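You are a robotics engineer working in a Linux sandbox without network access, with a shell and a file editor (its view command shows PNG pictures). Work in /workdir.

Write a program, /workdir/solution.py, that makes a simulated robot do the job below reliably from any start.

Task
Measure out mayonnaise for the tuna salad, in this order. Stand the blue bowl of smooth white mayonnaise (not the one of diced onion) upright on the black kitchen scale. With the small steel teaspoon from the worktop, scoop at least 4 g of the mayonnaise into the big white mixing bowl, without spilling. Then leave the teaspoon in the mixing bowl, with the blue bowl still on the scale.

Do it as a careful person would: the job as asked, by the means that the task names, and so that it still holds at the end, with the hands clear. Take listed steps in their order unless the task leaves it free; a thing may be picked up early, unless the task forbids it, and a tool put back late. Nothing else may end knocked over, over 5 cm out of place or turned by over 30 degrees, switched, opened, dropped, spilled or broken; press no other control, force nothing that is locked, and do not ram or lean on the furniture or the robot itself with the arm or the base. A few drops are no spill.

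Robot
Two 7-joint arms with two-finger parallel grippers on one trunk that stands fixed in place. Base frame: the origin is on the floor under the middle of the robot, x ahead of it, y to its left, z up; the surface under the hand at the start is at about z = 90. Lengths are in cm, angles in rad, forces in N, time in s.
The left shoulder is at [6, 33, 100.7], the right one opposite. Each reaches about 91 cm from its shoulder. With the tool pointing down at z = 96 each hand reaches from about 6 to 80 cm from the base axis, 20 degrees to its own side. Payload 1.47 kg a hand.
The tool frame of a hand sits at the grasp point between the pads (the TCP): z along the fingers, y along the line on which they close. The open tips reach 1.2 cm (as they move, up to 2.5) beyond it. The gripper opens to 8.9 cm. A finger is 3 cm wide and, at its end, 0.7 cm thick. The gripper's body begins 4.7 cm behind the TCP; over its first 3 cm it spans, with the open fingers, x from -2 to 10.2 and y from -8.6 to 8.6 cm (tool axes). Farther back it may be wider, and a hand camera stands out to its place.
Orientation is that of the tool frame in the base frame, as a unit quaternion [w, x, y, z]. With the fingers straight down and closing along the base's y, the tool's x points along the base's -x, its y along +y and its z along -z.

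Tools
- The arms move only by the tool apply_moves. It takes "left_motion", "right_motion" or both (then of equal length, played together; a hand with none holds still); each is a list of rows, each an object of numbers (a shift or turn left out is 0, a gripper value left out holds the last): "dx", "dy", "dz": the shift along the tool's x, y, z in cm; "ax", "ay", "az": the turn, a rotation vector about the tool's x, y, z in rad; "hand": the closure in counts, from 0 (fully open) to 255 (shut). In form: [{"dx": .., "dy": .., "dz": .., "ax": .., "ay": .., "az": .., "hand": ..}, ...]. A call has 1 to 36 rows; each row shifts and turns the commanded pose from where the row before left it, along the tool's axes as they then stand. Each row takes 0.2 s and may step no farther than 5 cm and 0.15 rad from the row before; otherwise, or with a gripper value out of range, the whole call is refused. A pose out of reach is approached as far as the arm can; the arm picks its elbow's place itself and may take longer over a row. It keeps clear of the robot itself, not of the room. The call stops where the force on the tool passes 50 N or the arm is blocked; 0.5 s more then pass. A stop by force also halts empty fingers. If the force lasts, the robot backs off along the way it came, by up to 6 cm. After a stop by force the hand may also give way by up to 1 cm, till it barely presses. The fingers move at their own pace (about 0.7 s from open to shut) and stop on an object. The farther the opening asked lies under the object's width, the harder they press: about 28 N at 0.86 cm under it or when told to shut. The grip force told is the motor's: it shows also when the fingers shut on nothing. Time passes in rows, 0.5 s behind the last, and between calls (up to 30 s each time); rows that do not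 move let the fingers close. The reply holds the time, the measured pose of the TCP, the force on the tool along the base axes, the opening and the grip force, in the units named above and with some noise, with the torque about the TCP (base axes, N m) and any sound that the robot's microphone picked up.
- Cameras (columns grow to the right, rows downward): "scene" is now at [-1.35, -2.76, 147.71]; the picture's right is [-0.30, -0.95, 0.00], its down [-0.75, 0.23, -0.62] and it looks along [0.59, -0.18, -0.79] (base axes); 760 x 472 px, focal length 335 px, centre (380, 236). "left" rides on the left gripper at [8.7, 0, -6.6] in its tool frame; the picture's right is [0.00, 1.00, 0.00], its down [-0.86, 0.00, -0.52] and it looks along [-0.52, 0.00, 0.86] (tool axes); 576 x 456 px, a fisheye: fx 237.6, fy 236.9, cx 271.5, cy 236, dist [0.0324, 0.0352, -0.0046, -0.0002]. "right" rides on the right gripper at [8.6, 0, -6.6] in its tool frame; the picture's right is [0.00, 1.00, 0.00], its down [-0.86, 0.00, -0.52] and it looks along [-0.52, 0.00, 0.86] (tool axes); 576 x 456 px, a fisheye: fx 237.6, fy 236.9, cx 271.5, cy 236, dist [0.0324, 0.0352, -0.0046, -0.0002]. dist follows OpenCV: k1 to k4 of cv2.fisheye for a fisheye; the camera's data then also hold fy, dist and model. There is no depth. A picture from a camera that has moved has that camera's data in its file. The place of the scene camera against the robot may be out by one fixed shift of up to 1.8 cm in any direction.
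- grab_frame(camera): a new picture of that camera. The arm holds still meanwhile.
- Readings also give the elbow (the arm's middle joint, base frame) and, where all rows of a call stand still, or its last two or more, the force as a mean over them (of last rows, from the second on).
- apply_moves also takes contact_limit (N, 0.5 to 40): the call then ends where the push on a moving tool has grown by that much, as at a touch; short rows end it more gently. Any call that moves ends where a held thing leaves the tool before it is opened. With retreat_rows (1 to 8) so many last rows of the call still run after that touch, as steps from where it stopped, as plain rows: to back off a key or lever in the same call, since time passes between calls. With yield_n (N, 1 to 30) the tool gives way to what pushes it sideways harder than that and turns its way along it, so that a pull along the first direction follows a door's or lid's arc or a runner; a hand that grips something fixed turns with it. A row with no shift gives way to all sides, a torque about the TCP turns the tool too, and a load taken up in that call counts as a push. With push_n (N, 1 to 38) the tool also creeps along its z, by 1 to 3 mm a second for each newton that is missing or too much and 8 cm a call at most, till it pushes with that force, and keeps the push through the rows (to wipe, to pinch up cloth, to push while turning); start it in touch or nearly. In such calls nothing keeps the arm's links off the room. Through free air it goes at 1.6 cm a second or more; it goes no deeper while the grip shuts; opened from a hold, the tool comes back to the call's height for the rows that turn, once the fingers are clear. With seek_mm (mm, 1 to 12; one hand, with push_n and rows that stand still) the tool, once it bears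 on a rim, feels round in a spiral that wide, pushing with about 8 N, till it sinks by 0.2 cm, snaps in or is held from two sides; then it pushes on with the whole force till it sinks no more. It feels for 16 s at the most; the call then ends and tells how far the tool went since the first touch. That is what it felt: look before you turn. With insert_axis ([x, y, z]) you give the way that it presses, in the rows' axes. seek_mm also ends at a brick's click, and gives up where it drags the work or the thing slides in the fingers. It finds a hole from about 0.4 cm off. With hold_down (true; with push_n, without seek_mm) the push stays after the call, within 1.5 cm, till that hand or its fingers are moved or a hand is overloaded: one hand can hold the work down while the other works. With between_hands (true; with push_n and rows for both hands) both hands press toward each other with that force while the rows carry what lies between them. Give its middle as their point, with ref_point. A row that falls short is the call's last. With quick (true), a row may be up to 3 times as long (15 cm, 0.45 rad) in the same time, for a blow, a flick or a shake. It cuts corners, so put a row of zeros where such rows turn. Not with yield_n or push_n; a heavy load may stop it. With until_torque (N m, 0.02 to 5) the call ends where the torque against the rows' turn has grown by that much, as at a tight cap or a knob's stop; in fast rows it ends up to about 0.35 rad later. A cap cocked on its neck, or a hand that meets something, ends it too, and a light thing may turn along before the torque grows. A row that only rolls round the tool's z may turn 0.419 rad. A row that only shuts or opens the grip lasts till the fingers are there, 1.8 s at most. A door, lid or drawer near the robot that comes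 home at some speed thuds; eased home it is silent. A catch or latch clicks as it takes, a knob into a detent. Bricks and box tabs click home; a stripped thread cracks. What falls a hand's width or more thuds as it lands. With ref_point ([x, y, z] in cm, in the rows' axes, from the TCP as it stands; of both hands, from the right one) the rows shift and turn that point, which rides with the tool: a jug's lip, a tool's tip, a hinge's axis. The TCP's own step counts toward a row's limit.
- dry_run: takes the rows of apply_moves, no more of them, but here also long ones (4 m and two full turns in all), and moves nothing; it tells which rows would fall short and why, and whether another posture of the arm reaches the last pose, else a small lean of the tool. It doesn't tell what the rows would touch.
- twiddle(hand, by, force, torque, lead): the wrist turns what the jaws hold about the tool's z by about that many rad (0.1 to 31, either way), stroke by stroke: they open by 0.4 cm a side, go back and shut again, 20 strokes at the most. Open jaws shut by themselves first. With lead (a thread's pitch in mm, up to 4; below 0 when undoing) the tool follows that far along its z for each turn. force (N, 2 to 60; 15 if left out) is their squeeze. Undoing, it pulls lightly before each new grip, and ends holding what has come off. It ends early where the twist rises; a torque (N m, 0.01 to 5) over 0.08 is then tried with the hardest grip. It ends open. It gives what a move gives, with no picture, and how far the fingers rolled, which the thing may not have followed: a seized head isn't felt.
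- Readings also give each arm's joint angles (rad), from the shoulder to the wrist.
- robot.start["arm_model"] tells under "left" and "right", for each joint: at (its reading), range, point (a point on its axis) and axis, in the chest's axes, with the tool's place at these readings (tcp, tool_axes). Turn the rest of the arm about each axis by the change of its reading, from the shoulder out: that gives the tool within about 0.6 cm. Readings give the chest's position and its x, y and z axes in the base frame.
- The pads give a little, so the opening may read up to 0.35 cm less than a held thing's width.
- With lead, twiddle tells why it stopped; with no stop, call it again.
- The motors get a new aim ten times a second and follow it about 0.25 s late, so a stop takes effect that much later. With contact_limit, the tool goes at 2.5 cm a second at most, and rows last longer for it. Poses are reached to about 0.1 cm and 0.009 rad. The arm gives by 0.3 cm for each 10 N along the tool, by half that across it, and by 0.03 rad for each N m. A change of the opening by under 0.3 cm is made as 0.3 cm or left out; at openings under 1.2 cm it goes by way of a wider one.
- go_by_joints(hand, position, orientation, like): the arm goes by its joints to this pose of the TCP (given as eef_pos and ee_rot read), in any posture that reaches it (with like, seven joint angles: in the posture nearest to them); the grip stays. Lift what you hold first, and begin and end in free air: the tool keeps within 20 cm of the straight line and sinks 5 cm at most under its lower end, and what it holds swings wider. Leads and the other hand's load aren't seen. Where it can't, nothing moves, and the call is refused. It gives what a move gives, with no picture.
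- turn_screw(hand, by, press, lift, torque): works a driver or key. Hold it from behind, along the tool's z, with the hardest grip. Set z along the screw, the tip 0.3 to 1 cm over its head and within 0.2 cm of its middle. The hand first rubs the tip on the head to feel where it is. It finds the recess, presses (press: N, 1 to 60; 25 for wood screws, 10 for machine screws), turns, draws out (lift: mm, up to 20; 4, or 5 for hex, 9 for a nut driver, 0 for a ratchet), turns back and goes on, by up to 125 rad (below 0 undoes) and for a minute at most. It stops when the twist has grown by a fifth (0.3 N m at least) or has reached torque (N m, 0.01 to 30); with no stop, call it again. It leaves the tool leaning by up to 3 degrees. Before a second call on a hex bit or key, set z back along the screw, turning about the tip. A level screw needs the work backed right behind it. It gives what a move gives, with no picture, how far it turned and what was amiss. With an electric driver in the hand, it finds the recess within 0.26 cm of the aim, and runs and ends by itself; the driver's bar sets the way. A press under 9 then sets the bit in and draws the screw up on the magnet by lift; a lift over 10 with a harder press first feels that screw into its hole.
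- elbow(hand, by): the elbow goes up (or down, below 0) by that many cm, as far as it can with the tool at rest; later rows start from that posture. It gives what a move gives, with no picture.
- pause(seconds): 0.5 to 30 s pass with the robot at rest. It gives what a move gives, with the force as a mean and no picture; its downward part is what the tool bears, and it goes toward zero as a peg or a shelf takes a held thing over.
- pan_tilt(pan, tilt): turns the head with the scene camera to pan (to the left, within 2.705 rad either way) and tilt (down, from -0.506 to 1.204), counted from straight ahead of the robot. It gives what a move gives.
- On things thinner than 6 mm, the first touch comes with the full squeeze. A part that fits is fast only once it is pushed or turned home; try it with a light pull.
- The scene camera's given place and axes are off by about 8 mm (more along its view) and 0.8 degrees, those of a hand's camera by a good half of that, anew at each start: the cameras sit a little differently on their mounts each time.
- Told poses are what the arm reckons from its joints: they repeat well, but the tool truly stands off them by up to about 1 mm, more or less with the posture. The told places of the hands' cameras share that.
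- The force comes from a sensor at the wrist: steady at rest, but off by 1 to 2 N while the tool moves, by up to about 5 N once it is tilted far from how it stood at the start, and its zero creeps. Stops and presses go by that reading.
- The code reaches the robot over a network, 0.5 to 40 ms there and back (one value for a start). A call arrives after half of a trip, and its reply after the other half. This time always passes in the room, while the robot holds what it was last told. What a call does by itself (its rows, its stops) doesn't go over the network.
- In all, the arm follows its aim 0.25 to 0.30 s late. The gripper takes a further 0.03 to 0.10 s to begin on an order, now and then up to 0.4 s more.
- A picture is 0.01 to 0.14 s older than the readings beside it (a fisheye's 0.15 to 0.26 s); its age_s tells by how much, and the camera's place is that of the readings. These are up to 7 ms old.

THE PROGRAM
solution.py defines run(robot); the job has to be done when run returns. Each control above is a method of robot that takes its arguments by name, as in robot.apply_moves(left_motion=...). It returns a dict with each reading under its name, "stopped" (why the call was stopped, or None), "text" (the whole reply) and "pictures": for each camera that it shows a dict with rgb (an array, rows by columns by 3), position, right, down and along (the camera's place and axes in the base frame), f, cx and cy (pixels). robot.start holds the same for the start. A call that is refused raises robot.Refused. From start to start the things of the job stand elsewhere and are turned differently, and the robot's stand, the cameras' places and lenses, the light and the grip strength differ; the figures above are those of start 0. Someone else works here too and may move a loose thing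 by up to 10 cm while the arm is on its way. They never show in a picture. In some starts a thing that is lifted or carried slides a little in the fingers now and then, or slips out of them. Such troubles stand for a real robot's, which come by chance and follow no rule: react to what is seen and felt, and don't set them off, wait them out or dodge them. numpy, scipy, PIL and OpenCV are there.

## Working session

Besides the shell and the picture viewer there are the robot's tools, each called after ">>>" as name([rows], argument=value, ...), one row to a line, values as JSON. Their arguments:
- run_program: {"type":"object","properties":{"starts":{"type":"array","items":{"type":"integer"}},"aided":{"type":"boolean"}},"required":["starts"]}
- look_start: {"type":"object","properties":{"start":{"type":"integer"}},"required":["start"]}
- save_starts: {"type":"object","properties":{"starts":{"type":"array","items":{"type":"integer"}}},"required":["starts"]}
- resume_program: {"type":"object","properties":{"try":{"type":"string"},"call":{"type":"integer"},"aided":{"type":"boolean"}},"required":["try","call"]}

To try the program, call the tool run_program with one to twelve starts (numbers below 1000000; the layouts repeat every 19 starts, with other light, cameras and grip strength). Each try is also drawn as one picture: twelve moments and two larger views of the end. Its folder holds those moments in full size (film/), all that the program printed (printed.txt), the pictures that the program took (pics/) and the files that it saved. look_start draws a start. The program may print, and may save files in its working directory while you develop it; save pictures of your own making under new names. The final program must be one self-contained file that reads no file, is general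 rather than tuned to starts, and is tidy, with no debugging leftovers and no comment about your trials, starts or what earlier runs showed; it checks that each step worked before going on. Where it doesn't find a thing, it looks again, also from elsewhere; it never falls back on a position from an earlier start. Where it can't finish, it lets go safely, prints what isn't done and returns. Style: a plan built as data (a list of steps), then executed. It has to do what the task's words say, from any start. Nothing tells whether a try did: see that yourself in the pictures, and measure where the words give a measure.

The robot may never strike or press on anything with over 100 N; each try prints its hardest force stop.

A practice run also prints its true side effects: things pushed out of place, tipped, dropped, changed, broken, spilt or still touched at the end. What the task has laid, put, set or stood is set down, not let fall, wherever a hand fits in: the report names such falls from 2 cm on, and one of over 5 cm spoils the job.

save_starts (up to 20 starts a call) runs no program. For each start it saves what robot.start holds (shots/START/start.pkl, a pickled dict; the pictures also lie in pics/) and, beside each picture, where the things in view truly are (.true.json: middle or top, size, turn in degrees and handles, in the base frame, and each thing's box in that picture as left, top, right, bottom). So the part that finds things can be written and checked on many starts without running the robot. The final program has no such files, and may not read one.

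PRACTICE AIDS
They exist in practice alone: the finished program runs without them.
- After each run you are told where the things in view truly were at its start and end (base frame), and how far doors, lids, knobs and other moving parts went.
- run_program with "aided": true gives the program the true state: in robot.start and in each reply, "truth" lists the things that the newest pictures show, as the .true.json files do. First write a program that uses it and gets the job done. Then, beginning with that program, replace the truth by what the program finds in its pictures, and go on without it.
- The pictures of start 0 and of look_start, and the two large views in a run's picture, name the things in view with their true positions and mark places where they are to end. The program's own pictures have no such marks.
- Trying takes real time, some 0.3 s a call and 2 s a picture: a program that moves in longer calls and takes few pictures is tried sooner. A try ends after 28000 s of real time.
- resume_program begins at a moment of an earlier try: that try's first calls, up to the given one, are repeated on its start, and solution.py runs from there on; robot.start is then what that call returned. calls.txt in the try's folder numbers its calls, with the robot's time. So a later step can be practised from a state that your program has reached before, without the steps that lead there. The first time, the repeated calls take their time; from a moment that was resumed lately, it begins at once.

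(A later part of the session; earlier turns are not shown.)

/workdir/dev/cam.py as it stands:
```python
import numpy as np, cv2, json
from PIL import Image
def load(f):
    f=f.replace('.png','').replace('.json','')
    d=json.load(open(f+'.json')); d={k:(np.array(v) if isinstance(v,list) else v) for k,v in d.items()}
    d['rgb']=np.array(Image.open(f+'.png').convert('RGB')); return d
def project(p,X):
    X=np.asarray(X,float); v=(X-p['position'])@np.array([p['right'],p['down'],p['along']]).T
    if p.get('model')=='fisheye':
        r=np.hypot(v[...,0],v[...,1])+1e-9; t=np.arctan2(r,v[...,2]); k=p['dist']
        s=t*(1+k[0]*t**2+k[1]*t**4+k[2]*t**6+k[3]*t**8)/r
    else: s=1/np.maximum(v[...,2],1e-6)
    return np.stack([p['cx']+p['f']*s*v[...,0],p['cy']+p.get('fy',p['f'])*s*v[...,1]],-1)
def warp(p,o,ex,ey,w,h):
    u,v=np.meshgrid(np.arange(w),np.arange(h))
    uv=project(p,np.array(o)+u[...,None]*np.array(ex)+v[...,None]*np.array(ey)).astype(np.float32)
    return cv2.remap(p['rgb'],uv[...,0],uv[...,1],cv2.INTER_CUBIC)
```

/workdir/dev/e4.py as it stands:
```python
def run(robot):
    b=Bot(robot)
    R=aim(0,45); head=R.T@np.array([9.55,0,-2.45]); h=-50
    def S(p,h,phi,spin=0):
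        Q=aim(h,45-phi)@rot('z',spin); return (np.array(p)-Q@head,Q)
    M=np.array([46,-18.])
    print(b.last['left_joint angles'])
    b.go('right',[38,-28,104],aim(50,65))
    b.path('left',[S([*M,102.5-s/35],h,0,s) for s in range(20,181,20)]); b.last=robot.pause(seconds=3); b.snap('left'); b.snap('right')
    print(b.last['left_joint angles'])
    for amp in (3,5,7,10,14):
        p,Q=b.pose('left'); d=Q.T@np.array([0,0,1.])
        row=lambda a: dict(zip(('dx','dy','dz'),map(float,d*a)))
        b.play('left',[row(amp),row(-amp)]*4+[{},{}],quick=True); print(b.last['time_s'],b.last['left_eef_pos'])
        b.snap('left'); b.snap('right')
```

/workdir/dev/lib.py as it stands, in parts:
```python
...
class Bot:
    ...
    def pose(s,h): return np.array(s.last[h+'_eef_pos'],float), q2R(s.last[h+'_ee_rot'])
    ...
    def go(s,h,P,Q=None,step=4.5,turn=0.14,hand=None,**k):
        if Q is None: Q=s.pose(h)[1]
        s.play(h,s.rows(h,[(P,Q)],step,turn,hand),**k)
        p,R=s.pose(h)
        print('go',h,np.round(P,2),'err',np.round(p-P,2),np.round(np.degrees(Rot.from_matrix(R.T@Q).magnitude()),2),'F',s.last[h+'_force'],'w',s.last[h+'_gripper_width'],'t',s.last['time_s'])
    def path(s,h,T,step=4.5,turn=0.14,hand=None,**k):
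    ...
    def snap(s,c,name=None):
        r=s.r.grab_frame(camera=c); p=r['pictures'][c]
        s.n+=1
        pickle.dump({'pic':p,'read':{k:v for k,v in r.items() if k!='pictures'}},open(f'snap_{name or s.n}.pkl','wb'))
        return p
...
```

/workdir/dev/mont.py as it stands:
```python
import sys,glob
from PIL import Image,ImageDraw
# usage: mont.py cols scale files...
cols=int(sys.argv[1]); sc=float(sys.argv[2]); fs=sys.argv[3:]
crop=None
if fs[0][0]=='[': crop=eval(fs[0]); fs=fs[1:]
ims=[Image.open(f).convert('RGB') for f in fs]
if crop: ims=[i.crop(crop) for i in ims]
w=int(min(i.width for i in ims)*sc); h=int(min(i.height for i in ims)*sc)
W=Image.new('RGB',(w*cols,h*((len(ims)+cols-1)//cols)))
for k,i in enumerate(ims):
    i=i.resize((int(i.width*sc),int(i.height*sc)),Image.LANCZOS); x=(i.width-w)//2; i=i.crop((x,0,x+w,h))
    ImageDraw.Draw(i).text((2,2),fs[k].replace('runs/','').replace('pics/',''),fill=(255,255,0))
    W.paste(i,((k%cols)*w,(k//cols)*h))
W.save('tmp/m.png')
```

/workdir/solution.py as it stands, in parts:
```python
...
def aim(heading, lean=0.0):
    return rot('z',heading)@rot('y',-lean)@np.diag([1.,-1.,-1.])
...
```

>>> resume_program(try="004_start11", call=34)

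```text
start 11: the program ran to its end; ended at 76 s after 20 calls; force stops 0; side effects: teaspoon is still touched; picture: runs/006_start11/film.png
truly, at the start (base frame, cm): mayonnaise bowl middle [69.4, -3.5, 92.3], turned -90.0 degrees; kitchen scale pan top [45.8, 6.0, 91.8], turned -90.0 degrees; teaspoon middle [40.2, 22.0, 90.7], turned -7.0 degrees; mixing bowl middle [46.0, -18.0, 95.0], turned -90.0 degrees; kitchen scale middle [44.0, 6.0, 90.9], turned -90.0 degrees; kitchen scale tare button middle [35.4, 0.5, 91.9], slid to -0.0 (shut 0.0, open 0.2); gherkin piece middle [62.9, 9.1, 92.9], turned -108.0 degrees; gherkin bowl middle [63.5, 9.3, 92.0], turned -90.0 degrees; gherkin piece middle [64.5, 8.1, 92.6], turned -119.0 degrees; anchovy fillet middle [61.5, 0.9, 91.2], turned -91.0 degrees; anchovy fillet middle [62.4, 2.6, 91.4], turned -90.0 degrees; anchovy dish middle [62.9, 1.5, 91.1], turned -90.0 degrees; anchovy fillet middle [62.9, 0.9, 91.2], turned -93.0 degrees; anchovy fillet middle [63.4, 2.8, 91.1], turned -90.0 degrees; anchovy fillet middle [63.3, 1.8, 91.3], turned -88.0 degrees; chilli sauce dish middle [69.2, 9.4, 95.7], turned -90.0 degrees
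truly, at the end (base frame, cm): mayonnaise bowl middle [45.8, 6.1, 94.1], turned -90.0 degrees; kitchen scale pan top [45.8, 6.0, 91.8], turned -90.0 degrees; teaspoon middle [45.8, -17.8, 102.3], turned 34.0 degrees; mixing bowl middle [46.0, -18.0, 95.0], turned -90.0 degrees; kitchen scale tare button middle [35.4, 0.5, 91.9], slid to -0.0 (shut 0.0, open 0.2); steel cup middle [65.5, -16.6, 91.6], turned -100.0 degrees; kitchen scale middle [44.0, 6.0, 90.9], turned -90.0 degrees; anchovy fillet middle [61.9, -0.5, 90.7], turned -101.0 degrees; anchovy fillet middle [61.4, 1.0, 91.2], turned -92.0 degrees; anchovy fillet middle [63.5, 0.2, 90.9], turned -94.0 degrees; anchovy fillet middle [63.3, 0.6, 91.4], turned -92.0 degrees; anchovy fillet middle [62.8, 0.9, 91.2], turned -94.0 degrees; anchovy dish middle [62.8, 1.5, 91.1], turned -92.0 degrees; anchovy fillet middle [62.4, 2.6, 91.3], turned -92.0 degrees; anchovy fillet middle [63.2, 1.9, 91.3], turned -90.0 degrees; mint bowl middle [71.0, -12.5, 92.0], turned -76.0 degrees
truly, parts that move: kitchen scale tare button slides from 0 (shut) to 2 (open) mm: -0 at the start, -0 to -0 on the way, -0 at the end
[1.827, -0.272, -0.902, 2.276, -0.632, 0.346, 0.511]
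go right [ 38 -28 104] err [-0.02  0.    0.  ] 0.38 F [-0.6, -0.4, -0.2] w 8.87 t 52.8
path left [ 44.43 -16.12 106.91] err [-0.03  0.07 -0.01] 0.52 F [0.7, 0.2, -0.8] w 0.84 t 58.8
[2.642, -0.604, -1.52, 1.969, -1.206, 0.635, -2.313]
64.9 [44.41, -16.06, 106.95]
67.5 [44.41, -16.01, 106.94]
70.1 [44.37, -16.04, 106.93]
72.7 [44.4, -16.07, 107.01]
76.1 [44.39, -16.09, 106.9]
```

```bash
cd /workdir; r=$(ls -d runs/* | tail -1); g=($r/pics/0[0-9][0-9]_left.png); f=($r/pics/0[0-9][0-9]_right.png); python3 dev/mont.py 6 1.1 "[150,70,390,310]" ${g[@]: -6} ${f[@]: -6}
```

```text
(no output)
```

View /workdir/tmp/m.png

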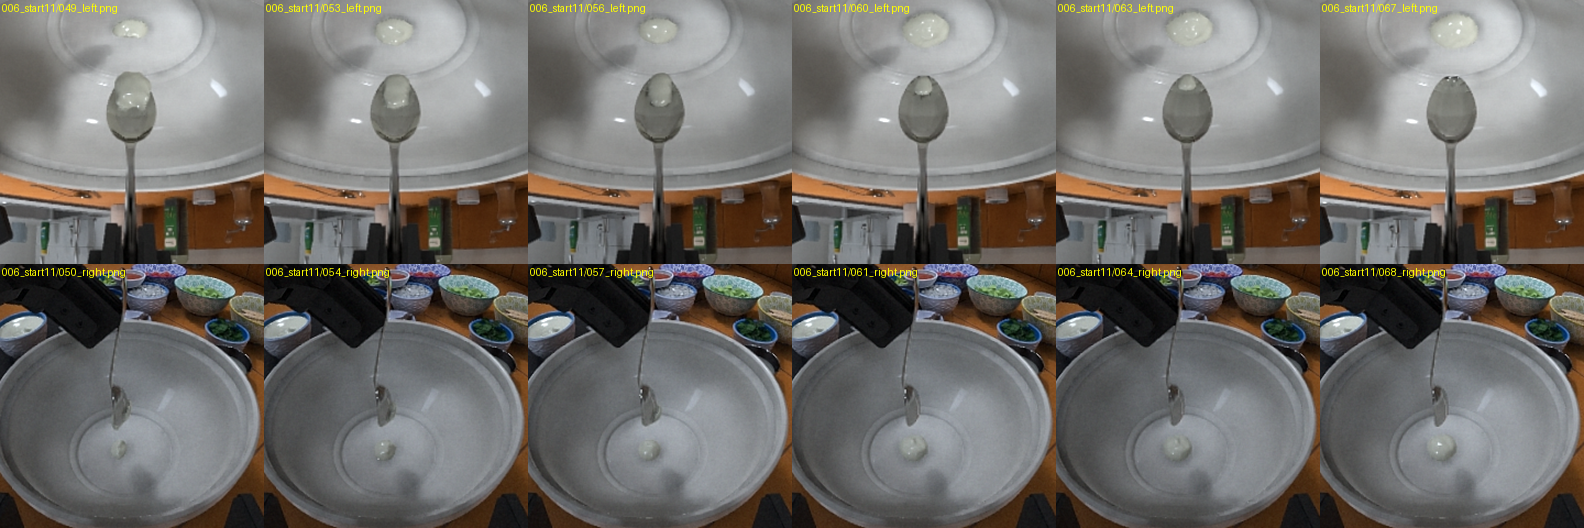

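```bash
cd /workdir
python3 -c "
exec(open('dev/cam.py').read())
r='runs/004_start11/pics/'
import glob
print(sorted(glob.glob(r+'*left.png'))[:3])
a=load(sorted(glob.glob(r+'*left.png'))[1]); s=1/50
h=np.radians(-7); u=np.array([np.cos(h),np.sin(h),0]); v=np.array([-u[1],u[0],0])
A=warp(a,np.array([40.2,22,90.9])-8*u+2.5*v,u*s,-v*s,800,250)
b=load('runs/002_start0/pics/026_left'); h=np.radians(62); u=np.array([np.cos(h),np.sin(h),0]); v=np.array([-u[1],u[0],0])
B=warp(b,np.array([51.2,20.6,90.9])-8*u+2.5*v,u*s,-v*s,800,250)
I=np.vstack([A,B]); I[::50,::4]=(255,255,0); I[::4,::50]=(255,255,0)
c=load('runs/003_start0/pics/011_right')
C=warp(c,[69.4+5,-8.5+5,94.7],[0,-s,0],[-s,0,0],500,500); C[::50,::4]=(255,255,0); C[::4,::50]=(255,255,0)
d=load(r+'035_left')
D=warp(d,[35.4+3,6+5,91.8],[0,-s,0],[-s,0,0],500,300); D[::50,::4]=(255,255,0); D[::4,::50]=(255,255,0)
e=load('runs/002_start0/pics/026_left'); E=cv2.resize(e['rgb'][265:365,140:406],(800,300),interpolation=cv2.INTER_CUBIC); E=(255*(E/255.)**0.6).astype(np.uint8)
Image.fromarray(np.vstack([np.hstack([I,C]),np.hstack([E,D])])).save('tmp/m.png')
"
```

```text
['runs/004_start11/pics/000_left.png', 'runs/004_start11/pics/017_left.png', 'runs/004_start11/pics/020_left.png']
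```

View /workdir/tmp/m.png

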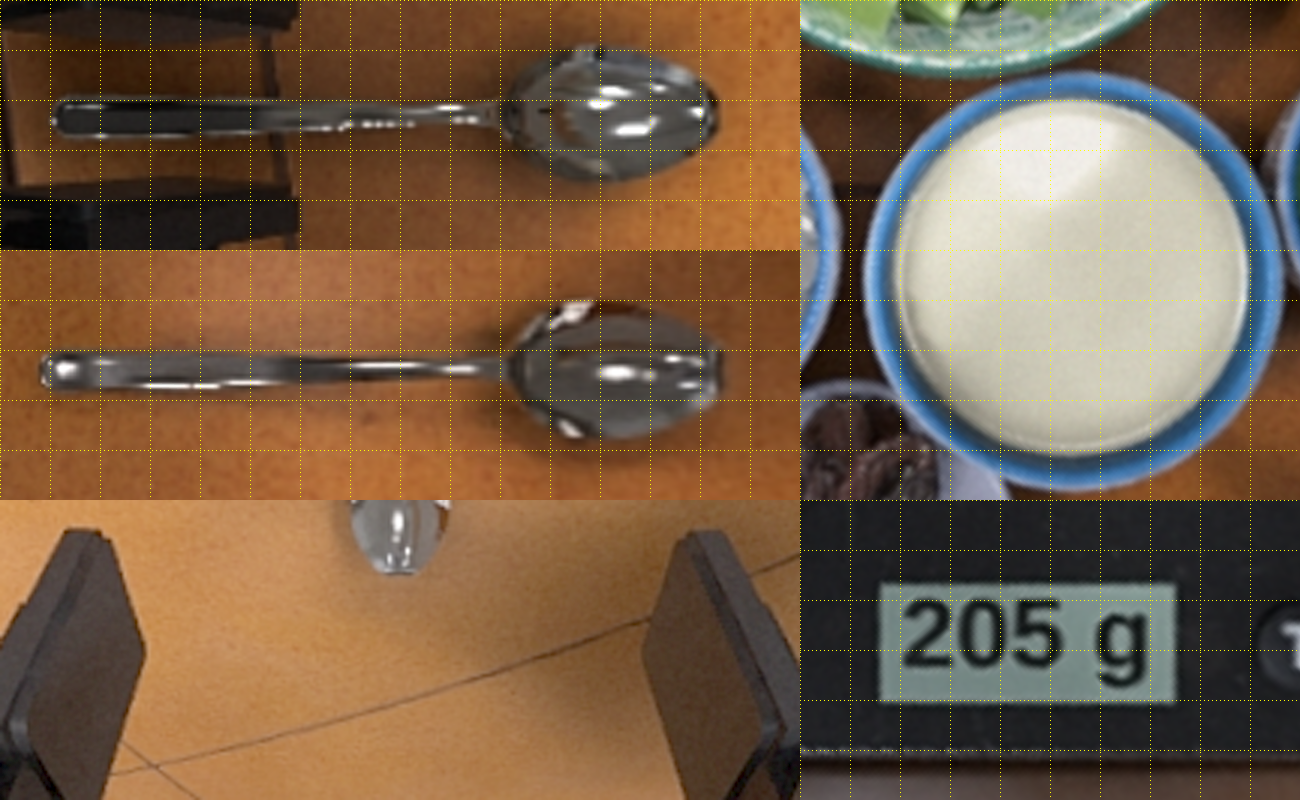

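```bash
cd /workdir; cat > src/c_find.py <<'EOF'
# ---------------------------------------------------------------------------- finding things
# Each finder searches one view within `half` of `middle` and returns a Thing, or None.

def find_mayonnaise(view, middle, half):
    """A blue rim round a smooth white filling; `middle` is at the height of the rim."""
    cell = 0.25
    grid = plan_grid(middle, np.add(half, 5), cell)
    seen = view.sample(view.seen, grid)
    radius = np.hypot(*stencil(4.5, cell))
    white = view.sample(view.rgb.min(axis=2), grid) * seen
    warmth = view.sample(view.warmth, grid) * seen
    filling = radius < 2.2
    brightness = mean_under(white, filling)
    grain = mean_under(np.abs(white - cv2.GaussianBlur(white, (0, 0), 1.5)), filling) / (brightness + 10)
    blueness = mean_under(np.clip(warmth, -0.06, 0.06), filling) - mean_under(warmth, np.abs(radius - 3.85) < 0.25)
    score = np.clip(blueness, 0, 0.3) * brightness / 255 * np.exp(-(grain / 0.035) ** 2)
    if score.max() < 0.035:
        return None
    rough = grid[peak(score)]
    blue = np.clip(-view.warmth, -0.05, 0.12)

    def fit(xy):
        centre = at_height(xy, rough[2])
        return view.contrast(blue, *(centre + ellipse(r, r) for r in (MAYO_RADIUS - 0.2, MAYO_RADIUS + 0.15)))

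    best, _ = climb(fit, rough[:2], [0.1, 0.1], 3)
    DEBUG.update(score=score.max(), grain=grain[peak(score)], bright=brightness[peak(score)], blue=blueness[peak(score)], second=(score * (apart(grid, rough) > 4)).max(), edge=_)  # DEBUG
    return Thing(at_height(best, rough[2]), radius=MAYO_RADIUS)


def find_mixing_bowl(view, middle, half):
    """A big, light, colourless disc with the worktop round it."""
    cell, rim = 0.5, WORKTOP + MIXING_HEIGHT
    grid = plan_grid(at_height(middle, rim), np.add(half, 14), cell)
    foreign = view.foreign()
    pale = foreign * np.clip((view.grey - 35) / 35, 0, 1) * np.clip(2.5 - 5 * np.ptp(view.rgb, axis=2) / (view.grey + 10), 0, 1)
    radius = np.hypot(*stencil(14, cell))
    seen = view.sample(view.seen, grid)
    inside, around = radius < MIXING_RADIUS - 0.3, np.abs(radius - MIXING_RADIUS - 1.5) < 1.2
    score = (mean_under(view.sample(pale, grid) * seen, inside) / np.maximum(mean_under(seen, inside), 0.7)) ** 3 \
        * mean_under(view.sample(1 - foreign, grid) * seen, around) / np.maximum(mean_under(seen, around), 0.6)
    if score.max() < 0.25:
        return None
    rough = grid[peak(score)]
    outward = ellipse(1, 1, 120)
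    sight = view.position - (rough + MIXING_RADIUS * outward)
    outward = outward[(outward * sight).sum(axis=1) < 0.4 * sight[:, 2]]

    def fit(xy):
        centre = at_height(xy, rim - 0.2)
        return sum(view.contrast(pale, centre + (MIXING_RADIUS - band) * outward,
                                 centre + (MIXING_RADIUS + band) * outward) for band in (0.15, 0.4, 0.9))

    best, _ = climb(fit, rough[:2], [0.4, 0.4], 4)
    DEBUG.update(score=score.max(), second=(score * (apart(grid, rough) > 10)).max(), edge=_)  # DEBUG
    return Thing(at_height(best, rim), radius=MIXING_RADIUS)


def find_scale(view, middle, half):
    """A black plate on the worktop; its heading runs from the display to the pan."""
    cell, top = 0.5, WORKTOP + SCALE_HEIGHT
    grid = plan_grid(at_height(middle, top), np.add(half, 16), cell)
    foreign = view.foreign()
    seen = view.sample(view.seen, grid)
    black = view.sample(foreign * np.clip((110 - view.grey) / 40, 0.3, 1), grid) * seen
    bare = view.sample(1 - foreign, grid) * seen
    found = []
    for heading in range(-90, 90, 10):
        along, across = stencil(16, cell, heading)
        beyond = np.maximum(np.abs(along) - SCALE_HALF[0], np.abs(across) - SCALE_HALF[1])
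        border, around = np.abs(beyond + 2) < 1.8, np.abs(beyond - 1.5) < 1
        score = (mean_under(black, border) / np.maximum(mean_under(seen, border), 0.6)) ** 2 \
            * mean_under(bare, around) / np.maximum(mean_under(seen, around), 0.5)
        found.append((score.max(), *grid[peak(score)][:2], heading))
    score, *rough = max(found)
    if score < 0.25:
        return None

    def fit(pose):
        plate = Thing(at_height(pose, top), pose[2])
        edge = plate.points(rectangle(*SCALE_HALF))
        outward = plate.points(rectangle(*np.add(SCALE_HALF, 1))) - edge
        edge[(outward * (view.position - edge)).sum(axis=1) > 0, 2] -= SCALE_HEIGHT - 0.5
        return sum(view.contrast(foreign, edge - band * outward, edge + band * outward) for band in (0.2, 0.7))

    best, _ = climb(fit, rough, [0.4, 0.4, 3.0], 4)
    DEBUG.update(score=score, edge=_)  # DEBUG
    window = plan_grid((DISPLAY_OFFSET, 0, 0), DISPLAY_HALF, 0.2)
    green = view.rgb[..., 1] - (view.rgb[..., 0] + view.rgb[..., 2]) / 2
    return max((Thing(at_height(best, top), wrap(best[2] + flip)) for flip in (0, 180)),
               key=lambda plate: view.sample(green, plate.points(window)).mean())


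def spoon_outline(grow):
    """The teaspoon seen from above, widened by `grow`: (points round the head, points along the handle)."""
    head = ellipse(HEAD_HALF[0] + grow, HEAD_HALF[1] + grow, 48) + (HEAD_OFFSET, 0, 0.1)
    along = np.linspace(-SPOON_HALF + 0.4, 1.6, 24)
    width = np.maximum(np.interp(along, (-5.5, 1.5), (0.39, 0.24)) + grow, 0)
    rise = np.interp(along, (-SPOON_HALF, 0, 2), (-0.5, 0.4, 0.2))
    sides = [np.stack([along, side * width, rise], -1) for side in (-1, 1)]
    end = np.linspace((-SPOON_HALF - grow, -0.15, -0.5), (-SPOON_HALF - grow, 0.15, -0.5), 4)
    return head[head[:, 0] > HEAD_OFFSET - 0.9 * (HEAD_HALF[0] + grow)], np.vstack([*sides, end])


def find_spoon(view, middle, half):
    """Steel of a teaspoon's shape and length, lying flat; `middle` is at the height of what it lies on."""
    cell = 0.25
    grid = plan_grid(middle + 0.8 * UP, np.add(half, 9), cell)
    foreign = view.foreign()
    seen = view.sample(view.seen, grid)
    steel = view.sample(foreign, grid) * seen
    found = []
    for heading in range(0, 360, 5):
        along, across = stencil(9.5, cell, heading)
        across = np.abs(across)
        oval = np.hypot((along - HEAD_OFFSET) / HEAD_HALF[0], across / HEAD_HALF[1])
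        score = mean_under(steel, oval < 0.9) - mean_under(steel, (np.abs(oval - 1.45) < 0.2) & (along > 2.5))
        for stretch in (np.abs(along + 4.6) < 2, np.abs(along + 0.6) < 2):
            ridge = mean_under(steel, stretch & (across < 0.35)) - mean_under(steel, stretch & (np.abs(across - 1.1) < 0.35))
            score = np.maximum(score, 0) * np.sqrt(np.clip(ridge, 0, 1))
        score *= 1 - mean_under(steel, (np.abs(along + 8.6) < 0.8) & (across < 0.35))
        found.append((score.max(), *grid[peak(score)][:2], heading))
    score, *rough = max(found)
    DEBUG.update(score=score, second=max([f[0] for f in found if apart(f[1:3], rough[:2]) > 8] + [0]))  # DEBUG
    if score < 0.08:
        return None
    outlines = [[np.vstack(spoon_outline(side * band)) for side in (-1, 1)] for band in (0.12, 0.3)]

    def fit(pose):
        spoon = Thing(at_height(pose, grid[0, 0, 2]), pose[2])
        return sum(view.contrast(foreign, spoon.points(inner), spoon.points(outer)) for inner, outer in outlines)

    best, _ = climb(fit, rough, [0.15, 0.15, 1.5], 3)
    return Thing(at_height(best, grid[0, 0, 2]), wrap(best[2]))


EOF
cat > dev/env.py <<'EOF'
import glob,pickle,json,time,sys,os
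DEBUG={}
for f in sorted(glob.glob('/workdir/src/*.py')): exec(compile(open(f).read(),f,'exec'))
from PIL import Image
def load(f):
    f=f.replace('.png','').replace('.json','')
    d=json.load(open(f+'.json')); d={k:(np.array(v) if isinstance(v,list) else v) for k,v in d.items()}
    d['rgb']=np.array(Image.open(f+'.png').convert('RGB')); return d
def dbg(): 
    s=' '.join(f'{k}={float(v):.3f}' for k,v in DEBUG.items() if np.ndim(v)==0); DEBUG.clear(); return s
def shift_of(start,h):
    s=pickle.load(open(f'/workdir/shots/{start}/start.pkl','rb'))
    q=s[h+'_ee_rot']; R=Rotation.from_quat([*q[1:],q[0]]).as_matrix()
    return camera_shift(s['pictures'][h],np.array(s[h+'_eef_pos']),R,s[h+'_gripper_width'])[0]
def truths(d):
    T={}
    for c in ('scene','left','right'):
        for o in json.load(open(f'{d}/pics/000_{c}.true.json'))['things']: T[o['name']]=o
    return T
EOF
cat > dev/t3.py <<'EOF'
exec(open('dev/env.py').read())
for name,fn,z in [('mayonnaise bowl',find_mayonnaise,94.7),('mixing bowl',find_mixing_bowl,90),('kitchen scale',find_scale,90),('teaspoon',find_spoon,90)]:
    if len(sys.argv)>1 and sys.argv[1] not in name: continue
    print(name)
    for d in sorted(glob.glob('shots/*'),key=lambda s:int(s[6:])):
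        s=pickle.load(open(d+'/start.pkl','rb')); T=truths(d)[name]
        t=time.time(); o=fn(View(s['pictures']['scene']),np.array([57,0,z]),(35,60))
        print(' ',d[6:],None if o is None else (np.round(o.place[:2]-T['centre'][:2],1).tolist(),round(wrap(o.heading-T['yaw']))),dbg(),round(time.time()-t,1))
for st,f,c in [(0,'003_start0/pics/011_right',(69.4,-8.5)),(0,'003_start0/pics/013_right',(69.4,-8.5)),(0,'002_start0/pics/008_right',(69.4,-8.5)),(0,'002_start0/pics/003_right',(69.4,-8.5))]:
    o=find_mayonnaise(View(load('runs/'+f),shift_of(st,'right')),np.array([*c,94.7]),12); print(np.round(o.place[:2]-c,2),dbg())
EOF
python3 dev/t3.py
```

```text
mayonnaise bowl
  0 ([0.2, 0.8], 90) score=0.129 grain=0.004 bright=225.090 blue=0.148 second=0.011 edge=0.014 0.1
  1 ([-0.4, 1.4], 90) score=0.148 grain=0.002 bright=230.519 blue=0.165 second=0.007 edge=0.026 0.1
  3 ([0.1, 1.4], 90) score=0.104 grain=0.003 bright=195.461 blue=0.136 second=0.014 edge=0.010 0.1
  4 ([-1.3, -0.0], 90) score=0.103 grain=0.004 bright=196.073 blue=0.136 second=0.010 edge=0.014 0.1
  5 ([1.6, 1.5], 90) score=0.119 grain=0.003 bright=214.931 blue=0.142 second=0.011 edge=0.016 0.1
  6 ([0.9, 0.6], 90) score=0.196 grain=0.004 bright=241.077 blue=0.210 second=0.012 edge=0.024 0.1
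  7 ([-1.1, 0.6], 90) score=0.119 grain=0.006 bright=206.022 blue=0.152 second=0.003 edge=0.021 0.1
  8 ([4.3, 0.4], 90) score=0.144 grain=0.003 bright=218.370 blue=0.169 second=0.004 edge=0.017 0.1
  9 ([2.0, -0.8], 90) score=0.175 grain=0.003 bright=225.765 blue=0.199 second=0.011 edge=0.017 0.1
  10 ([-0.4, 0.5], 90) score=0.157 grain=0.004 bright=239.176 blue=0.170 second=0.018 edge=0.019 0.1
  11 ([-0.3, -0.0], 90) score=0.134 grain=0.004 bright=226.675 blue=0.153 second=0.019 edge=0.017 0.1
  12 ([4.9, -0.7], 90) score=0.106 grain=0.003 bright=223.243 blue=0.122 second=0.013 edge=-0.001 0.1
  13 ([-0.5, 2.4], 90) score=0.139 grain=0.005 bright=214.653 blue=0.169 second=0.006 edge=0.023 0.1
  14 ([0.9, 0.6], 90) score=0.151 grain=0.003 bright=204.840 blue=0.190 second=0.012 edge=0.027 0.1
  15 ([0.6, 0.4], 90) score=0.135 grain=0.002 bright=234.844 blue=0.147 second=0.006 edge=0.018 0.1
  16 ([2.3, 0.3], 90) score=0.122 grain=0.005 bright=191.720 blue=0.166 second=0.014 edge=0.011 0.1
  17 ([1.2, -0.2], 90) score=0.141 grain=0.003 bright=252.025 blue=0.144 second=0.014 edge=0.013 0.1
  18 ([-0.2, 0.4], 90) score=0.146 grain=0.002 bright=245.814 blue=0.152 second=0.016 edge=0.019 0.1
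mixing bowl
  0 ([1.3, 0.3], 90) score=0.692 second=0.305 edge=2.076 0.1
  1 ([0.5, 0.9], -92) score=0.728 second=0.486 edge=1.801 0.1
  3 ([-0.9, 1.0], 90) score=0.604 second=0.286 edge=0.948 0.1
  4 ([-0.1, -0.6], 1) score=0.763 second=0.274 edge=2.202 0.1
  5 ([2.5, 0.3], 162) score=0.721 second=0.217 edge=2.063 0.1
  6 ([0.0, 0.4], -174) score=0.645 second=0.280 edge=0.928 0.1
  7 ([0.2, 0.1], 90) score=0.781 second=0.397 edge=1.937 0.1
  8 ([1.6, 0.1], 90) score=0.589 second=0.317 edge=0.816 0.1
  9 ([0.3, -0.8], -179) score=0.606 second=0.299 edge=0.864 0.1
  10 ([0.9, -1.0], 90) score=0.615 second=0.294 edge=1.770 0.1
  11 ([0.9, -0.1], 90) score=0.719 second=0.307 edge=2.125 0.1
  12 ([5.4, -1.4], 5) score=0.671 second=0.272 edge=1.857 0.1
  13 ([0.7, 1.2], 179) score=0.721 second=0.302 edge=2.074 0.1
  14 ([2.1, -0.6], -105) score=0.723 second=0.305 edge=2.014 0.1
  15 ([1.3, 0.4], 90) score=0.811 second=0.295 edge=2.117 0.1
  16 ([0.6, 0.6], 98) score=0.698 second=0.302 edge=1.174 0.1
  17 ([2.0, -1.3], 95) score=0.569 second=0.265 edge=1.690 0.1
  18 ([-1.1, 0.6], 90) score=0.679 second=0.275 edge=1.062 0.1
kitchen scale
  0 ([1.0, 0.4], 89) score=0.811 edge=1.238 0.3
  1 ([0.1, 1.7], 90) score=0.845 edge=1.407 0.3
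  3 ([0.0, 0.9], 90) score=0.855 edge=1.239 0.3
  4 ([0.0, 0.2], 90) score=0.828 edge=1.157 0.3
  5 ([1.7, 1.3], 90) score=0.865 edge=1.312 0.3
  6 ([0.9, 0.5], 90) score=0.859 edge=1.423 0.3
  7 ([-0.1, 0.3], 89) score=0.818 edge=1.243 0.3
  8 ([3.3, 0.5], 91) score=0.865 edge=1.502 0.3
  9 ([1.4, -0.8], 90) score=0.858 edge=1.448 0.3
  10 ([-0.4, 0.2], 90) score=0.866 edge=1.396 0.3
  11 ([1.3, 0.1], 90) score=0.800 edge=1.192 0.3
  12 ([4.1, -0.5], 90) score=0.855 edge=1.368 0.3
  13 ([-0.0, 2.2], 90) score=0.850 edge=1.430 0.3
  14 ([1.4, 0.3], 90) score=0.868 edge=1.410 0.3
  15 ([1.6, 0.6], 88) score=0.822 edge=1.302 0.3
  16 ([2.2, 0.4], 89) score=0.870 edge=1.328 0.3
  17 ([1.3, 0.1], 90) score=0.856 edge=1.335 0.3
  18 ([0.5, 0.5], 88) score=0.851 edge=1.321 0.3
teaspoon
  0 ([1.0, 1.3], -3) score=0.370 second=0.266 2.9
  1 ([0.4, 2.5], 1) score=0.727 second=0.393 2.9
  3 ([0.2, 2.1], -2) score=0.541 second=0.214 2.9
  4 ([-0.5, 0.2], 3) score=0.309 second=0.261 2.7
  5 ([43.2, 15.8], 94) score=0.296 second=0.290 2.7
  6 ([0.7, 1.2], 2) score=0.497 second=0.327 2.8
  7 ([-0.6, 0.7], 4) score=0.368 second=0.279 2.8
  8 ([2.6, 1.5], -3) score=0.348 second=0.234 2.8
  9 ([1.4, -0.0], 2) score=0.319 second=0.276 2.8
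  10 ([-0.7, 0.7], 5) score=0.234 second=0.225 2.8
  11 ([0.8, -0.1], 1) score=0.564 second=0.212 2.8
  12 ([4.6, -0.4], 5) score=0.383 second=0.324 2.8
  13 ([44.1, -93.6], -71) score=0.430 second=0.413 2.7
  14 ([1.0, 0.4], 4) score=0.422 second=0.315 2.7
  15 ([68.1, 11.2], -97) score=0.310 second=0.283 2.7
  16 ([2.5, 1.4], -3) score=0.379 second=0.268 2.8
  17 ([1.3, 0.7], 4) score=0.350 second=0.250 2.7
  18 ([0.4, 1.1], 0) score=0.370 second=0.297 2.8
[-0.1  -0.15] score=0.119 grain=0.009 bright=191.683 blue=0.168 second=0.001 edge=0.115
[-0.1  -0.12] score=0.114 grain=0.008 bright=194.629 blue=0.157 second=0.001 edge=0.081
[-0.17 -0.05] score=0.040 grain=0.034 bright=153.556 blue=0.170 second=0.001 edge=0.108
[-0.15 -0.03] score=0.144 grain=0.005 bright=211.788 blue=0.177 second=0.005 edge=0.109
```

```bash
cd /workdir; python3 - <<'EOF'
s=open('src/c_find.py').read()
s=s.replace("""        score *= 1 - mean_under(steel, (np.abs(along + 8.6) < 0.8) & (across < 0.35))
""","""        score *= 1 - mean_under(steel, (np.abs(along + 8.6) < 0.8) & (across < 0.35))
        score *= (1 - mean_under(steel, (np.abs(along) < 8.5) & (np.abs(across - 2.6) < 0.8))) ** 3
""")
s=s.replace("range(0, 360, 5)","range(0, 360, 6)")
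s+='''def find_dishes(views, middle, half):
    """The small round dishes near `middle`: rims on which views from different places agree."""
    cell, radii = 0.15, np.arange(2.9, 6.5, 0.15)
    level = plan_grid(at_height(middle, 0), np.add(half, 7), cell)
    offsets = np.fft.ifftshift((level - at_height(middle, 0)) @ np.array([1, 1j, 0]))
    rings = [np.exp(-((np.abs(offsets) - radius) / cell) ** 2) for radius in radii]
    rings = [np.fft.fft2(ring * np.exp(-2j * np.angle(offsets)) / ring.sum()) for ring in rings]
    heights = WORKTOP + np.arange(1.4, 7.3, 0.4)
    scores = np.zeros((len(radii), *level.shape[:2]), np.float32)
    tops = np.zeros_like(scores)
    for height in heights:
        edges = 0
        for view in views:
            plan = np.sqrt(view.sample(view.rgb, level + height * UP) + 8)
            slope = cv2.Scharr(plan, -1, 0, 1) + 1j * cv2.Scharr(plan, -1, 1, 0)
            direction = (slope ** 2).sum(axis=2)
            edges = edges + direction / (np.abs(direction) + 900) * view.sample(view.seen, level + height * UP)
        spectrum = np.fft.fft2(edges / len(views))
        for index, ring in enumerate(rings):
            score = np.fft.ifft2(spectrum * ring).real
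            tops[index][score > scores[index]] = height
            scores[index] = np.maximum(scores[index], score)
    dishes = []
    while scores.max() > 0.3:
        index, row, column = peak(scores)
        nearby = scores[:, max(row - 1, 0):row + 2, max(column - 1, 0):column + 2].max(axis=(1, 2))
        outermost = max(i for i in range(index, min(index + 4, len(radii))) if nearby[i] >= 0.8 * nearby[index])
        dishes.append(Thing(at_height(level[row, column], tops[index, row, column]), radius=radii[outermost]))
        dishes[-1].heading = scores.max()  # DEBUG
        scores[apart(level, dishes[-1].place) < 0.7 * (radii[:, None, None] + dishes[-1].radius)] = 0
    return dishes


'''
open('src/c_find.py','w').write(s)
EOF
python3 dev/t3.py teaspoon | head -19
cat > dev/t4.py <<'EOF'
exec(open('dev/env.py').read())
sh=shift_of(0,'right'); m=np.array([69.4,-8.5,90])
for fs in (['003_start0/pics/011_right','002_start0/pics/003_right'],['003_start0/pics/011_right','003_start0/pics/031_right']):
    t=time.time(); D=find_dishes([View(load('runs/'+f),sh) for f in fs],m,14); print(time.time()-t)
    for d in D: print(np.round(d.place-m,1),round(d.radius,2),round(d.heading,2))
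EOF
python3 dev/t4.py
```

```text
teaspoon
  0 ([1.0, 1.3], -3) score=0.370 second=0.115 2.6
  1 ([0.4, 2.5], 1) score=0.686 second=0.367 2.6
  3 ([0.2, 2.1], -2) score=0.436 second=0.060 2.6
  4 ([-0.5, 0.2], 3) score=0.246 second=0.049 2.6
  5 ([2.1, 1.9], -2) score=0.202 second=0.166 2.7
  6 ([0.7, 1.2], 2) score=0.366 second=0.142 2.7
  7 ([-0.6, 0.6], 4) score=0.371 second=0.138 2.6
  8 ([2.6, 1.5], -3) score=0.318 second=0.188 2.7
  9 ([1.4, -0.0], 2) score=0.295 second=0.242 2.7
  10 ([-0.7, 0.7], 5) score=0.233 second=0.095 2.6
  11 ([0.9, -0.1], 1) score=0.522 second=0.146 2.6
  12 ([4.6, -0.4], 5) score=0.334 second=0.206 2.6
  13 ([44.1, -93.6], -71) score=0.408 second=0.367 2.6
  14 ([1.0, 0.4], 4) score=0.408 second=0.315 2.7
  15 ([68.0, 11.2], -98) score=0.293 second=0.215 2.6
  16 ([2.5, 1.4], -3) score=0.354 second=0.072 2.6
  17 ([1.3, 0.7], 4) score=0.339 second=0.127 2.6
  18 ([0.4, 1.1], 0) score=0.315 second=0.124 2.6
1.385387659072876
[0. 0. 3.] 4.4 0.78
[9.5 2.1 5.8] 5.9 0.73
[ 1.8 -7.8  3.8] 3.65 0.71
[-0.2 12.4  6.6] 3.2 0.71
[-6.  12.6  3.8] 3.5 0.71
[-6.6  4.8  1.8] 4.1 0.69
[ -3.6 -12.3   3. ] 3.5 0.68
[10.2 -9.8  5.8] 5.9 0.67
[17.8 -1.5  6.6] 2.9 0.53
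[ 9.2 14.   5.8] 6.05 0.5
[0.9 7.8 4.6] 3.5 0.47
[-19.8  -1.5   3.4] 3.5 0.35
[-0.2 17.2  5. ] 3.8 0.33
1.4148473739624023
[9.6 2.  5.4] 6.05 0.84
[-0.3 12.8  6.2] 3.35 0.82
[ 10.5 -10.    5.4] 5.9 0.8
[-6.1 12.8  3.4] 3.65 0.8
[ 2.  -8.4  3.4] 3.8 0.73
[ -3.6 -12.8   2.6] 3.65 0.65
[ 9.3 14.1  5.4] 6.05 0.58
[-6.8  4.5  1.8] 4.1 0.58
[0.8 8.  4.2] 3.65 0.48
[-0.6 -0.4  2.6] 4.7 0.47
[19.7 -0.8  4.6] 3.05 0.33
[ 0.  17.6  5. ] 3.5 0.31
```

```bash
cd /workdir
cat > dev/build.sh <<'EOF'
#!/bin/bash
cd /workdir
if [ "$1" = final ]; then cat src/*.py | grep -v '# DEBUG$' > solution.py
else (cat src/*.py; cat dev/debug.py; [ -n "$1" ] && cat "$1") > solution.py; fi
python3 -c "import ast;ast.parse(open('solution.py').read())"; wc -l solution.py
EOF
chmod +x dev/build.sh
cat > dev/debug.py <<'EOF'
DEBUG={}
def dbg():
    s=' '.join(f'{k}={float(v):.3f}' for k,v in DEBUG.items() if np.ndim(v)==0); DEBUG.clear(); return s
def log(*a):
    f=lambda v: np.round(v,2).tolist() if isinstance(v,(np.ndarray,float,np.floating)) else (f'<{np.round(v.place,2).tolist()} h{v.heading:.1f} r{v.radius:.2f}>' if isinstance(v,Thing) else v)
    open('log.txt','a').write(' '.join(str(f(v)) for v in a)+'\n')
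def keep(view,name,n=[0]):
    n[0]+=1
    import pickle
    pickle.dump({k:(v.astype(np.uint8) if k in('rgb','seen') else v) for k,v in view.__dict__.items() if k not in('grey','warmth')},open(f'v{n[0]:03d}_{name}.pkl','wb'))
    log(f'  [v{n[0]:03d}_{name}]')
EOF
sed -i 's/< 0.7 \* (radii/< 0.5 * (radii/' src/c_find.py
cat > src/e_arm.py <<'EOF'
# ---------------------------------------------------------------------------- the arms

CAMERA_MOUNT = np.array([8.7, 0.0, -6.6])
CAMERA_LEAN = 31.0
FULL_OPENING = 8.9
TRAVEL_HEIGHT = WORKTOP + 15.0
PARKING = {"left": ((28.0, 48.0, 120.0), aim(20, 15)), "right": ((25.0, -50.0, 120.0), aim(-20, 15))}


class Dropped(Trouble):
    """What a hand held is no longer between its fingers."""


def box(xs, ys, zs):
    return np.array(list(product(xs, ys, zs)), float)


def finger_parts(opening):
    """Points on the pads and on the links behind them, in the tool's frame: one array for each part."""
    half, tip = opening / 2, 2.5 - 1.3 * (opening / FULL_OPENING) ** 2.5
    return [part for side in (-1, 1) for part in (
        box((-1.5, -0.75, 0, 0.75, 1.5), (side * half, side * (half + 0.68)), tip - np.arange(5.0)),
        box((-0.8, 0, 0.8), (side * half, side * (half + 1.3)), tip - 1.1 - np.arange(5.0)))]


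def hand_points(opening):
    """Points on the whole gripper and its camera, in the tool's frame."""
    knuckle = 6.4 + opening / 4
    return np.vstack([*finger_parts(opening),
                      box((-2.5, 0, 2.5), np.linspace(-5.2, 5.2, 5), (-4.7, -8)),
                      box((-1, 1), (-knuckle, knuckle), (-5.0 - opening / 6,)),
                      box((-5.5,), (-2, 2), (-8, -12)),
                      box((7, 10.2), (-1.5, 1.5), (-5.5, -8.5))])


def clearance(points, thing):
    """How far each point stays outside a round thing that stands on the worktop (below 0: inside)."""
    return np.maximum(apart(points, thing.place) - thing.radius, points[..., 2] - thing.place[2])


class Arm:
    """One arm with its gripper and camera. `readings` is shared by both arms and kept up to date."""

    def __init__(self, robot, readings, side):
        self.robot, self.readings, self.side = robot, readings, side
        self.shift = np.zeros(3)
        self.held, self.held_width = None, 0.0
        model = robot.start["arm_model"][side]
        chest, axes = np.array(robot.start["chest position"]), np.array(robot.start["chest axes"])
        self.rest, self.limits = np.array(model["at"]), np.array(model["range"])
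        self.joint_points = chest + np.array(model["point"]) @ axes
        self.joint_axes = np.array(model["axis"]) @ axes
        self.rest_pose = chest + np.array(model["tcp"]) @ axes, (np.array(model["tool_axes"]) @ axes).T
        self.shoulder = self.joint_points[0]

    @property
    def tcp(self):
        return np.array(self.readings[f"{self.side}_eef_pos"], float)

    @property
    def tool(self):
        return Rotation.from_quat(np.roll(self.readings[f"{self.side}_ee_rot"], -1)).as_matrix()

    @property
    def opening(self):
        return self.readings[f"{self.side}_gripper_width"]

    def outward(self, point):
        """The heading from the shoulder to a point."""
        return bearing(np.asarray(point) - self.shoulder)

    def forward(self, angles):
        """The tool's pose, and a point and the direction of each joint's axis, at these joint angles."""
        rotation, origin, points, axes = np.eye(3), np.zeros(3), [], []
        turns = Rotation.from_rotvec(self.joint_axes * (angles - self.rest)[:, None]).as_matrix()
        for point, axis, step in zip(self.joint_points, self.joint_axes, turns):
            points.append(rotation @ point + origin)
            axes.append(rotation @ axis)
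            origin, rotation = origin + rotation @ (point - step @ point), rotation @ step
        return rotation @ self.rest_pose[0] + origin, rotation @ self.rest_pose[1], np.array(points), np.array(axes)

    def posture(self, tcp, tool):
        """Joint angles for a pose with the elbow up and a little bent, or None if it is out of reach."""
        angles = np.array([0.4, 0.2, 0.0, 1.8, 0.0, 1.3, 0.0])
        for _ in range(80):
            now, now_tool, points, axes = self.forward(angles)
            miss = np.r_[(tcp - now) / 30, Rotation.from_matrix(tool @ now_tool.T).as_rotvec()]
            if np.linalg.norm(miss) < 1e-3:
                return angles if angles[3] > 0.7 else None
            jacobian = np.vstack([np.cross(axes, now - points).T / 30, axes.T])
            jacobian[:, 2] = 0
            change = jacobian.T @ np.linalg.solve(jacobian @ jacobian.T + 1e-3 * np.eye(6), miss)
            angles = angles + change * min(1.0, 0.4 / np.abs(change).max())
            angles[:6] = np.clip(angles[:6], *self.limits[:6].T)
            angles[6] = (angles[6] + np.pi) % (2 * np.pi) - np.pi
        return None

    def reaches(self, tcp, tool):
        return self.posture(tcp, tool) is not None

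    def call(self, control, **arguments):
        """Runs a control and returns why it stopped early, if it did. Notices a thing that has slipped out."""
        try:
            self.readings.update(getattr(self.robot, control)(**arguments))
        except self.robot.Refused as refusal:
            raise Trouble(f"the robot refused a move ({refusal})") from refusal
        stopped = self.readings["stopped"]
        log(self.readings["time_s"], self.side, control, self.tcp, 'F', self.readings[f"{self.side}_force"], 'w', self.opening, 'q', np.array(self.readings[f"{self.side}_joint angles"]), 'el', np.round(self.readings[f"{self.side}_elbow"]), stopped or '', self.readings.get('sound', '') if 'sound' in self.readings['text'] else '')  # DEBUG
        if self.held and ("left the tool" in (stopped or "") or self.opening < self.held_width - 0.55):
            name, self.held = self.held, None
            raise Dropped(f"the {name} slipped out of the fingers")
        return stopped

    def rows(self, poses, speed, turn_rate):
        """Rows of apply_moves that lead straight through the poses, at cm/s and degrees/s."""
        tcp, tool, rows = self.tcp, self.tool, []
        for goal, goal_tool in poses:
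            twist = Rotation.from_matrix(tool.T @ goal_tool).as_rotvec()
            seconds = max(np.linalg.norm(goal - tcp) / speed, np.degrees(np.linalg.norm(twist)) / turn_rate)
            count = max(1, int(np.ceil(seconds / 0.2)))
            for _ in range(count):
                values = np.r_[tool.T @ (goal - tcp), twist] / count
                rows.append(dict(zip(("dx", "dy", "dz", "ax", "ay", "az"), map(float, values))))
                tool = tool @ Rotation.from_rotvec(twist / count).as_matrix()
            tcp = np.asarray(goal, float)
        return rows

    def play(self, rows, **options):
        for first in range(0, len(rows), 36):
            stopped = self.call("apply_moves", **{f"{self.side}_motion": rows[first:first + 36]}, **options)
            if stopped:
                return stopped
        return None

    def move(self, *poses, speed=20.0, turn_rate=40.0):
        """Goes through the poses in free air."""
        stopped = self.play(self.rows(poses, speed, turn_rate))
        if stopped or np.linalg.norm(self.tcp - poses[-1][0]) > 1.0 or angle_between(self.tool, poses[-1][1]) > 5:
            raise Trouble(f"the {self.side} hand did not get where it should ({stopped or 'out of reach'})")

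    def feel(self, *poses, limit, speed=2.5, turn_rate=20.0):
        """Goes slowly through the poses; stops and returns True where it meets `limit` newtons."""
        return bool(self.play(self.rows(poses, speed, turn_rate), contact_limit=limit))

    def grip(self, width):
        self.play([{"hand": int(np.clip(255 * (1 - width / FULL_OPENING), 0, 255))}])

    def take(self, name, widths):
        """Shuts the fingers on a thing, and checks by the opening that they hold it."""
        self.grip(widths[0] - 1.0)
        if not widths[0] < self.opening < widths[1]:
            self.grip(widths[1] + 1.5)
            raise Trouble(f"the fingers missed the {name}")
        self.held, self.held_width = name, self.opening

    def release(self, width):
        self.held = None
        self.grip(width)

    def wait(self, seconds):
        self.call("pause", seconds=seconds)

    def within_reach(self, tcp, tool):
        """The pose, drawn toward the shoulder as far as is needed to reach it."""
        while not self.reaches(tcp, tool) and apart(tcp, self.shoulder) > 30:
            tcp = tcp - 1.5 * towards(self.outward(tcp))
        return tcp, tool

    def rise(self, height=TRAVEL_HEIGHT):
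        if self.tcp[2] < height - 0.5:
            self.move(self.within_reach(at_height(self.tcp, height), self.tool), speed=12.0)

    def travel(self, tcp, tool):
        """Goes to a pose over the things on the worktop; the wrist turns the way that avoids its stop."""
        self.rise()
        above = self.within_reach(at_height(tcp, max(tcp[2], TRAVEL_HEIGHT)), tool)
        wrist = [wrap(bearing(axes[:, 1]) + 90 - self.outward(place)) for place, axes in ((self.tcp, self.tool), above)]
        halfway = (self.tcp + above[0]) / 2
        detour = [(halfway, aim(self.outward(halfway) + np.mean(wrist), 15))] if np.ptp(wrist) > 150 else []
        self.move(*detour, above, (tcp, tool))

    def park(self):
        """Goes aside, out of the scene camera's way, into a fresh elbow-up posture."""
        tcp, tool = np.array(PARKING[self.side][0]), PARKING[self.side][1]
        if np.linalg.norm(self.tcp - tcp) < 1 and angle_between(self.tool, tool) < 5:
            return
        self.rise(TRAVEL_HEIGHT + 8)
        self.call("go_by_joints", hand=self.side, position=tcp.tolist(), like=self.posture(tcp, tool).tolist(),
                  orientation=np.roll(Rotation.from_matrix(tool).as_quat(), 1).tolist())

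    def look(self):
        """A view from the hand's camera, with the gripper's own parts marked as not seen."""
        view = View(self.robot.grab_frame(camera=self.side)["pictures"][self.side], self.shift)
        for part in finger_parts(self.opening):
            view.hide(self.tcp + part @ self.tool.T)
        view.seen[int(view.project(self.tcp + self.tool @ (1.5, 0, -1.5))[1]):] = 0
        view.tcp, view.tool, view.opening = self.tcp, self.tool, self.opening  # DEBUG
        keep(view, self.side)  # DEBUG
        return view

    def look_down_on(self, point, height=26.0, swivel=0.0):
        """Takes the camera over a point, `height` above the worktop, and returns its view."""
        tool = aim(self.outward(point) + swivel, CAMERA_LEAN + 4)
        self.travel(*self.within_reach(at_height(point, WORKTOP + height) - tool @ CAMERA_MOUNT, tool))
        return self.look()

    def calibrate(self):
        """Finds how the camera sits on its mount; returns whether the fingers showed clearly enough."""
        picture = self.robot.grab_frame(camera=self.side)["pictures"][self.side]
        self.shift, sharpness = camera_shift(picture, self.tcp, self.tool, self.opening)
        log('calib', self.side, self.shift, sharpness)  # DEBUG
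        return sharpness > 2.0


EOF
cat > dev/e5.py <<'EOF'
def run(robot):
    rd=dict(robot.start); L=Arm(robot,rd,'left'); R=Arm(robot,rd,'right')
    L.calibrate(); R.calibrate(); L.park(); R.park(); L.calibrate(); R.calibrate()
    L.call('pan_tilt',pan=0.0,tilt=0.85); robot.grab_frame(camera='scene')
    T={o['name']:o for o in robot.start['truth']}
    pan=np.array(T['kitchen scale pan']['top']); M=np.array(T['mixing bowl']['centre'])
    r=robot.dry_run(left_motion=L.rows([(np.array([90,0,110.]),aim(0,0))],20,40)); print({k:v for k,v in r.items() if k!='truth'})
    r=robot.dry_run(left_motion=L.rows([(np.array([50,20,110.]),aim(0,0))],20,40)); print({k:v for k,v in r.items() if k!='truth'})
    R.grip(0)
    R.travel(at_height(M,97),aim(0,0)); R.feel((at_height(M,92),aim(0,0)),limit=1.5,speed=1.0); print('bottom',R.tcp,rd['right_force'])
    R.travel(at_height(pan+[3,-3,0],96),aim(0,0)); R.feel((at_height(pan+[3,-3,0],93),aim(0,0)),limit=1.5,speed=0.5); print('scale',R.tcp,rd['right_force'])
    tool=aim(-70,45); L.travel(pan+[-17,7,8],tool)
    for i in range(22):
        R.play([{'dz':0.0}]*2,push_n=1.2+0.37*i); R.wait(1.5); L.look()
    R.rise()
EOF
dev/build.sh dev/e5.py
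```

```text
610 solution.py
```

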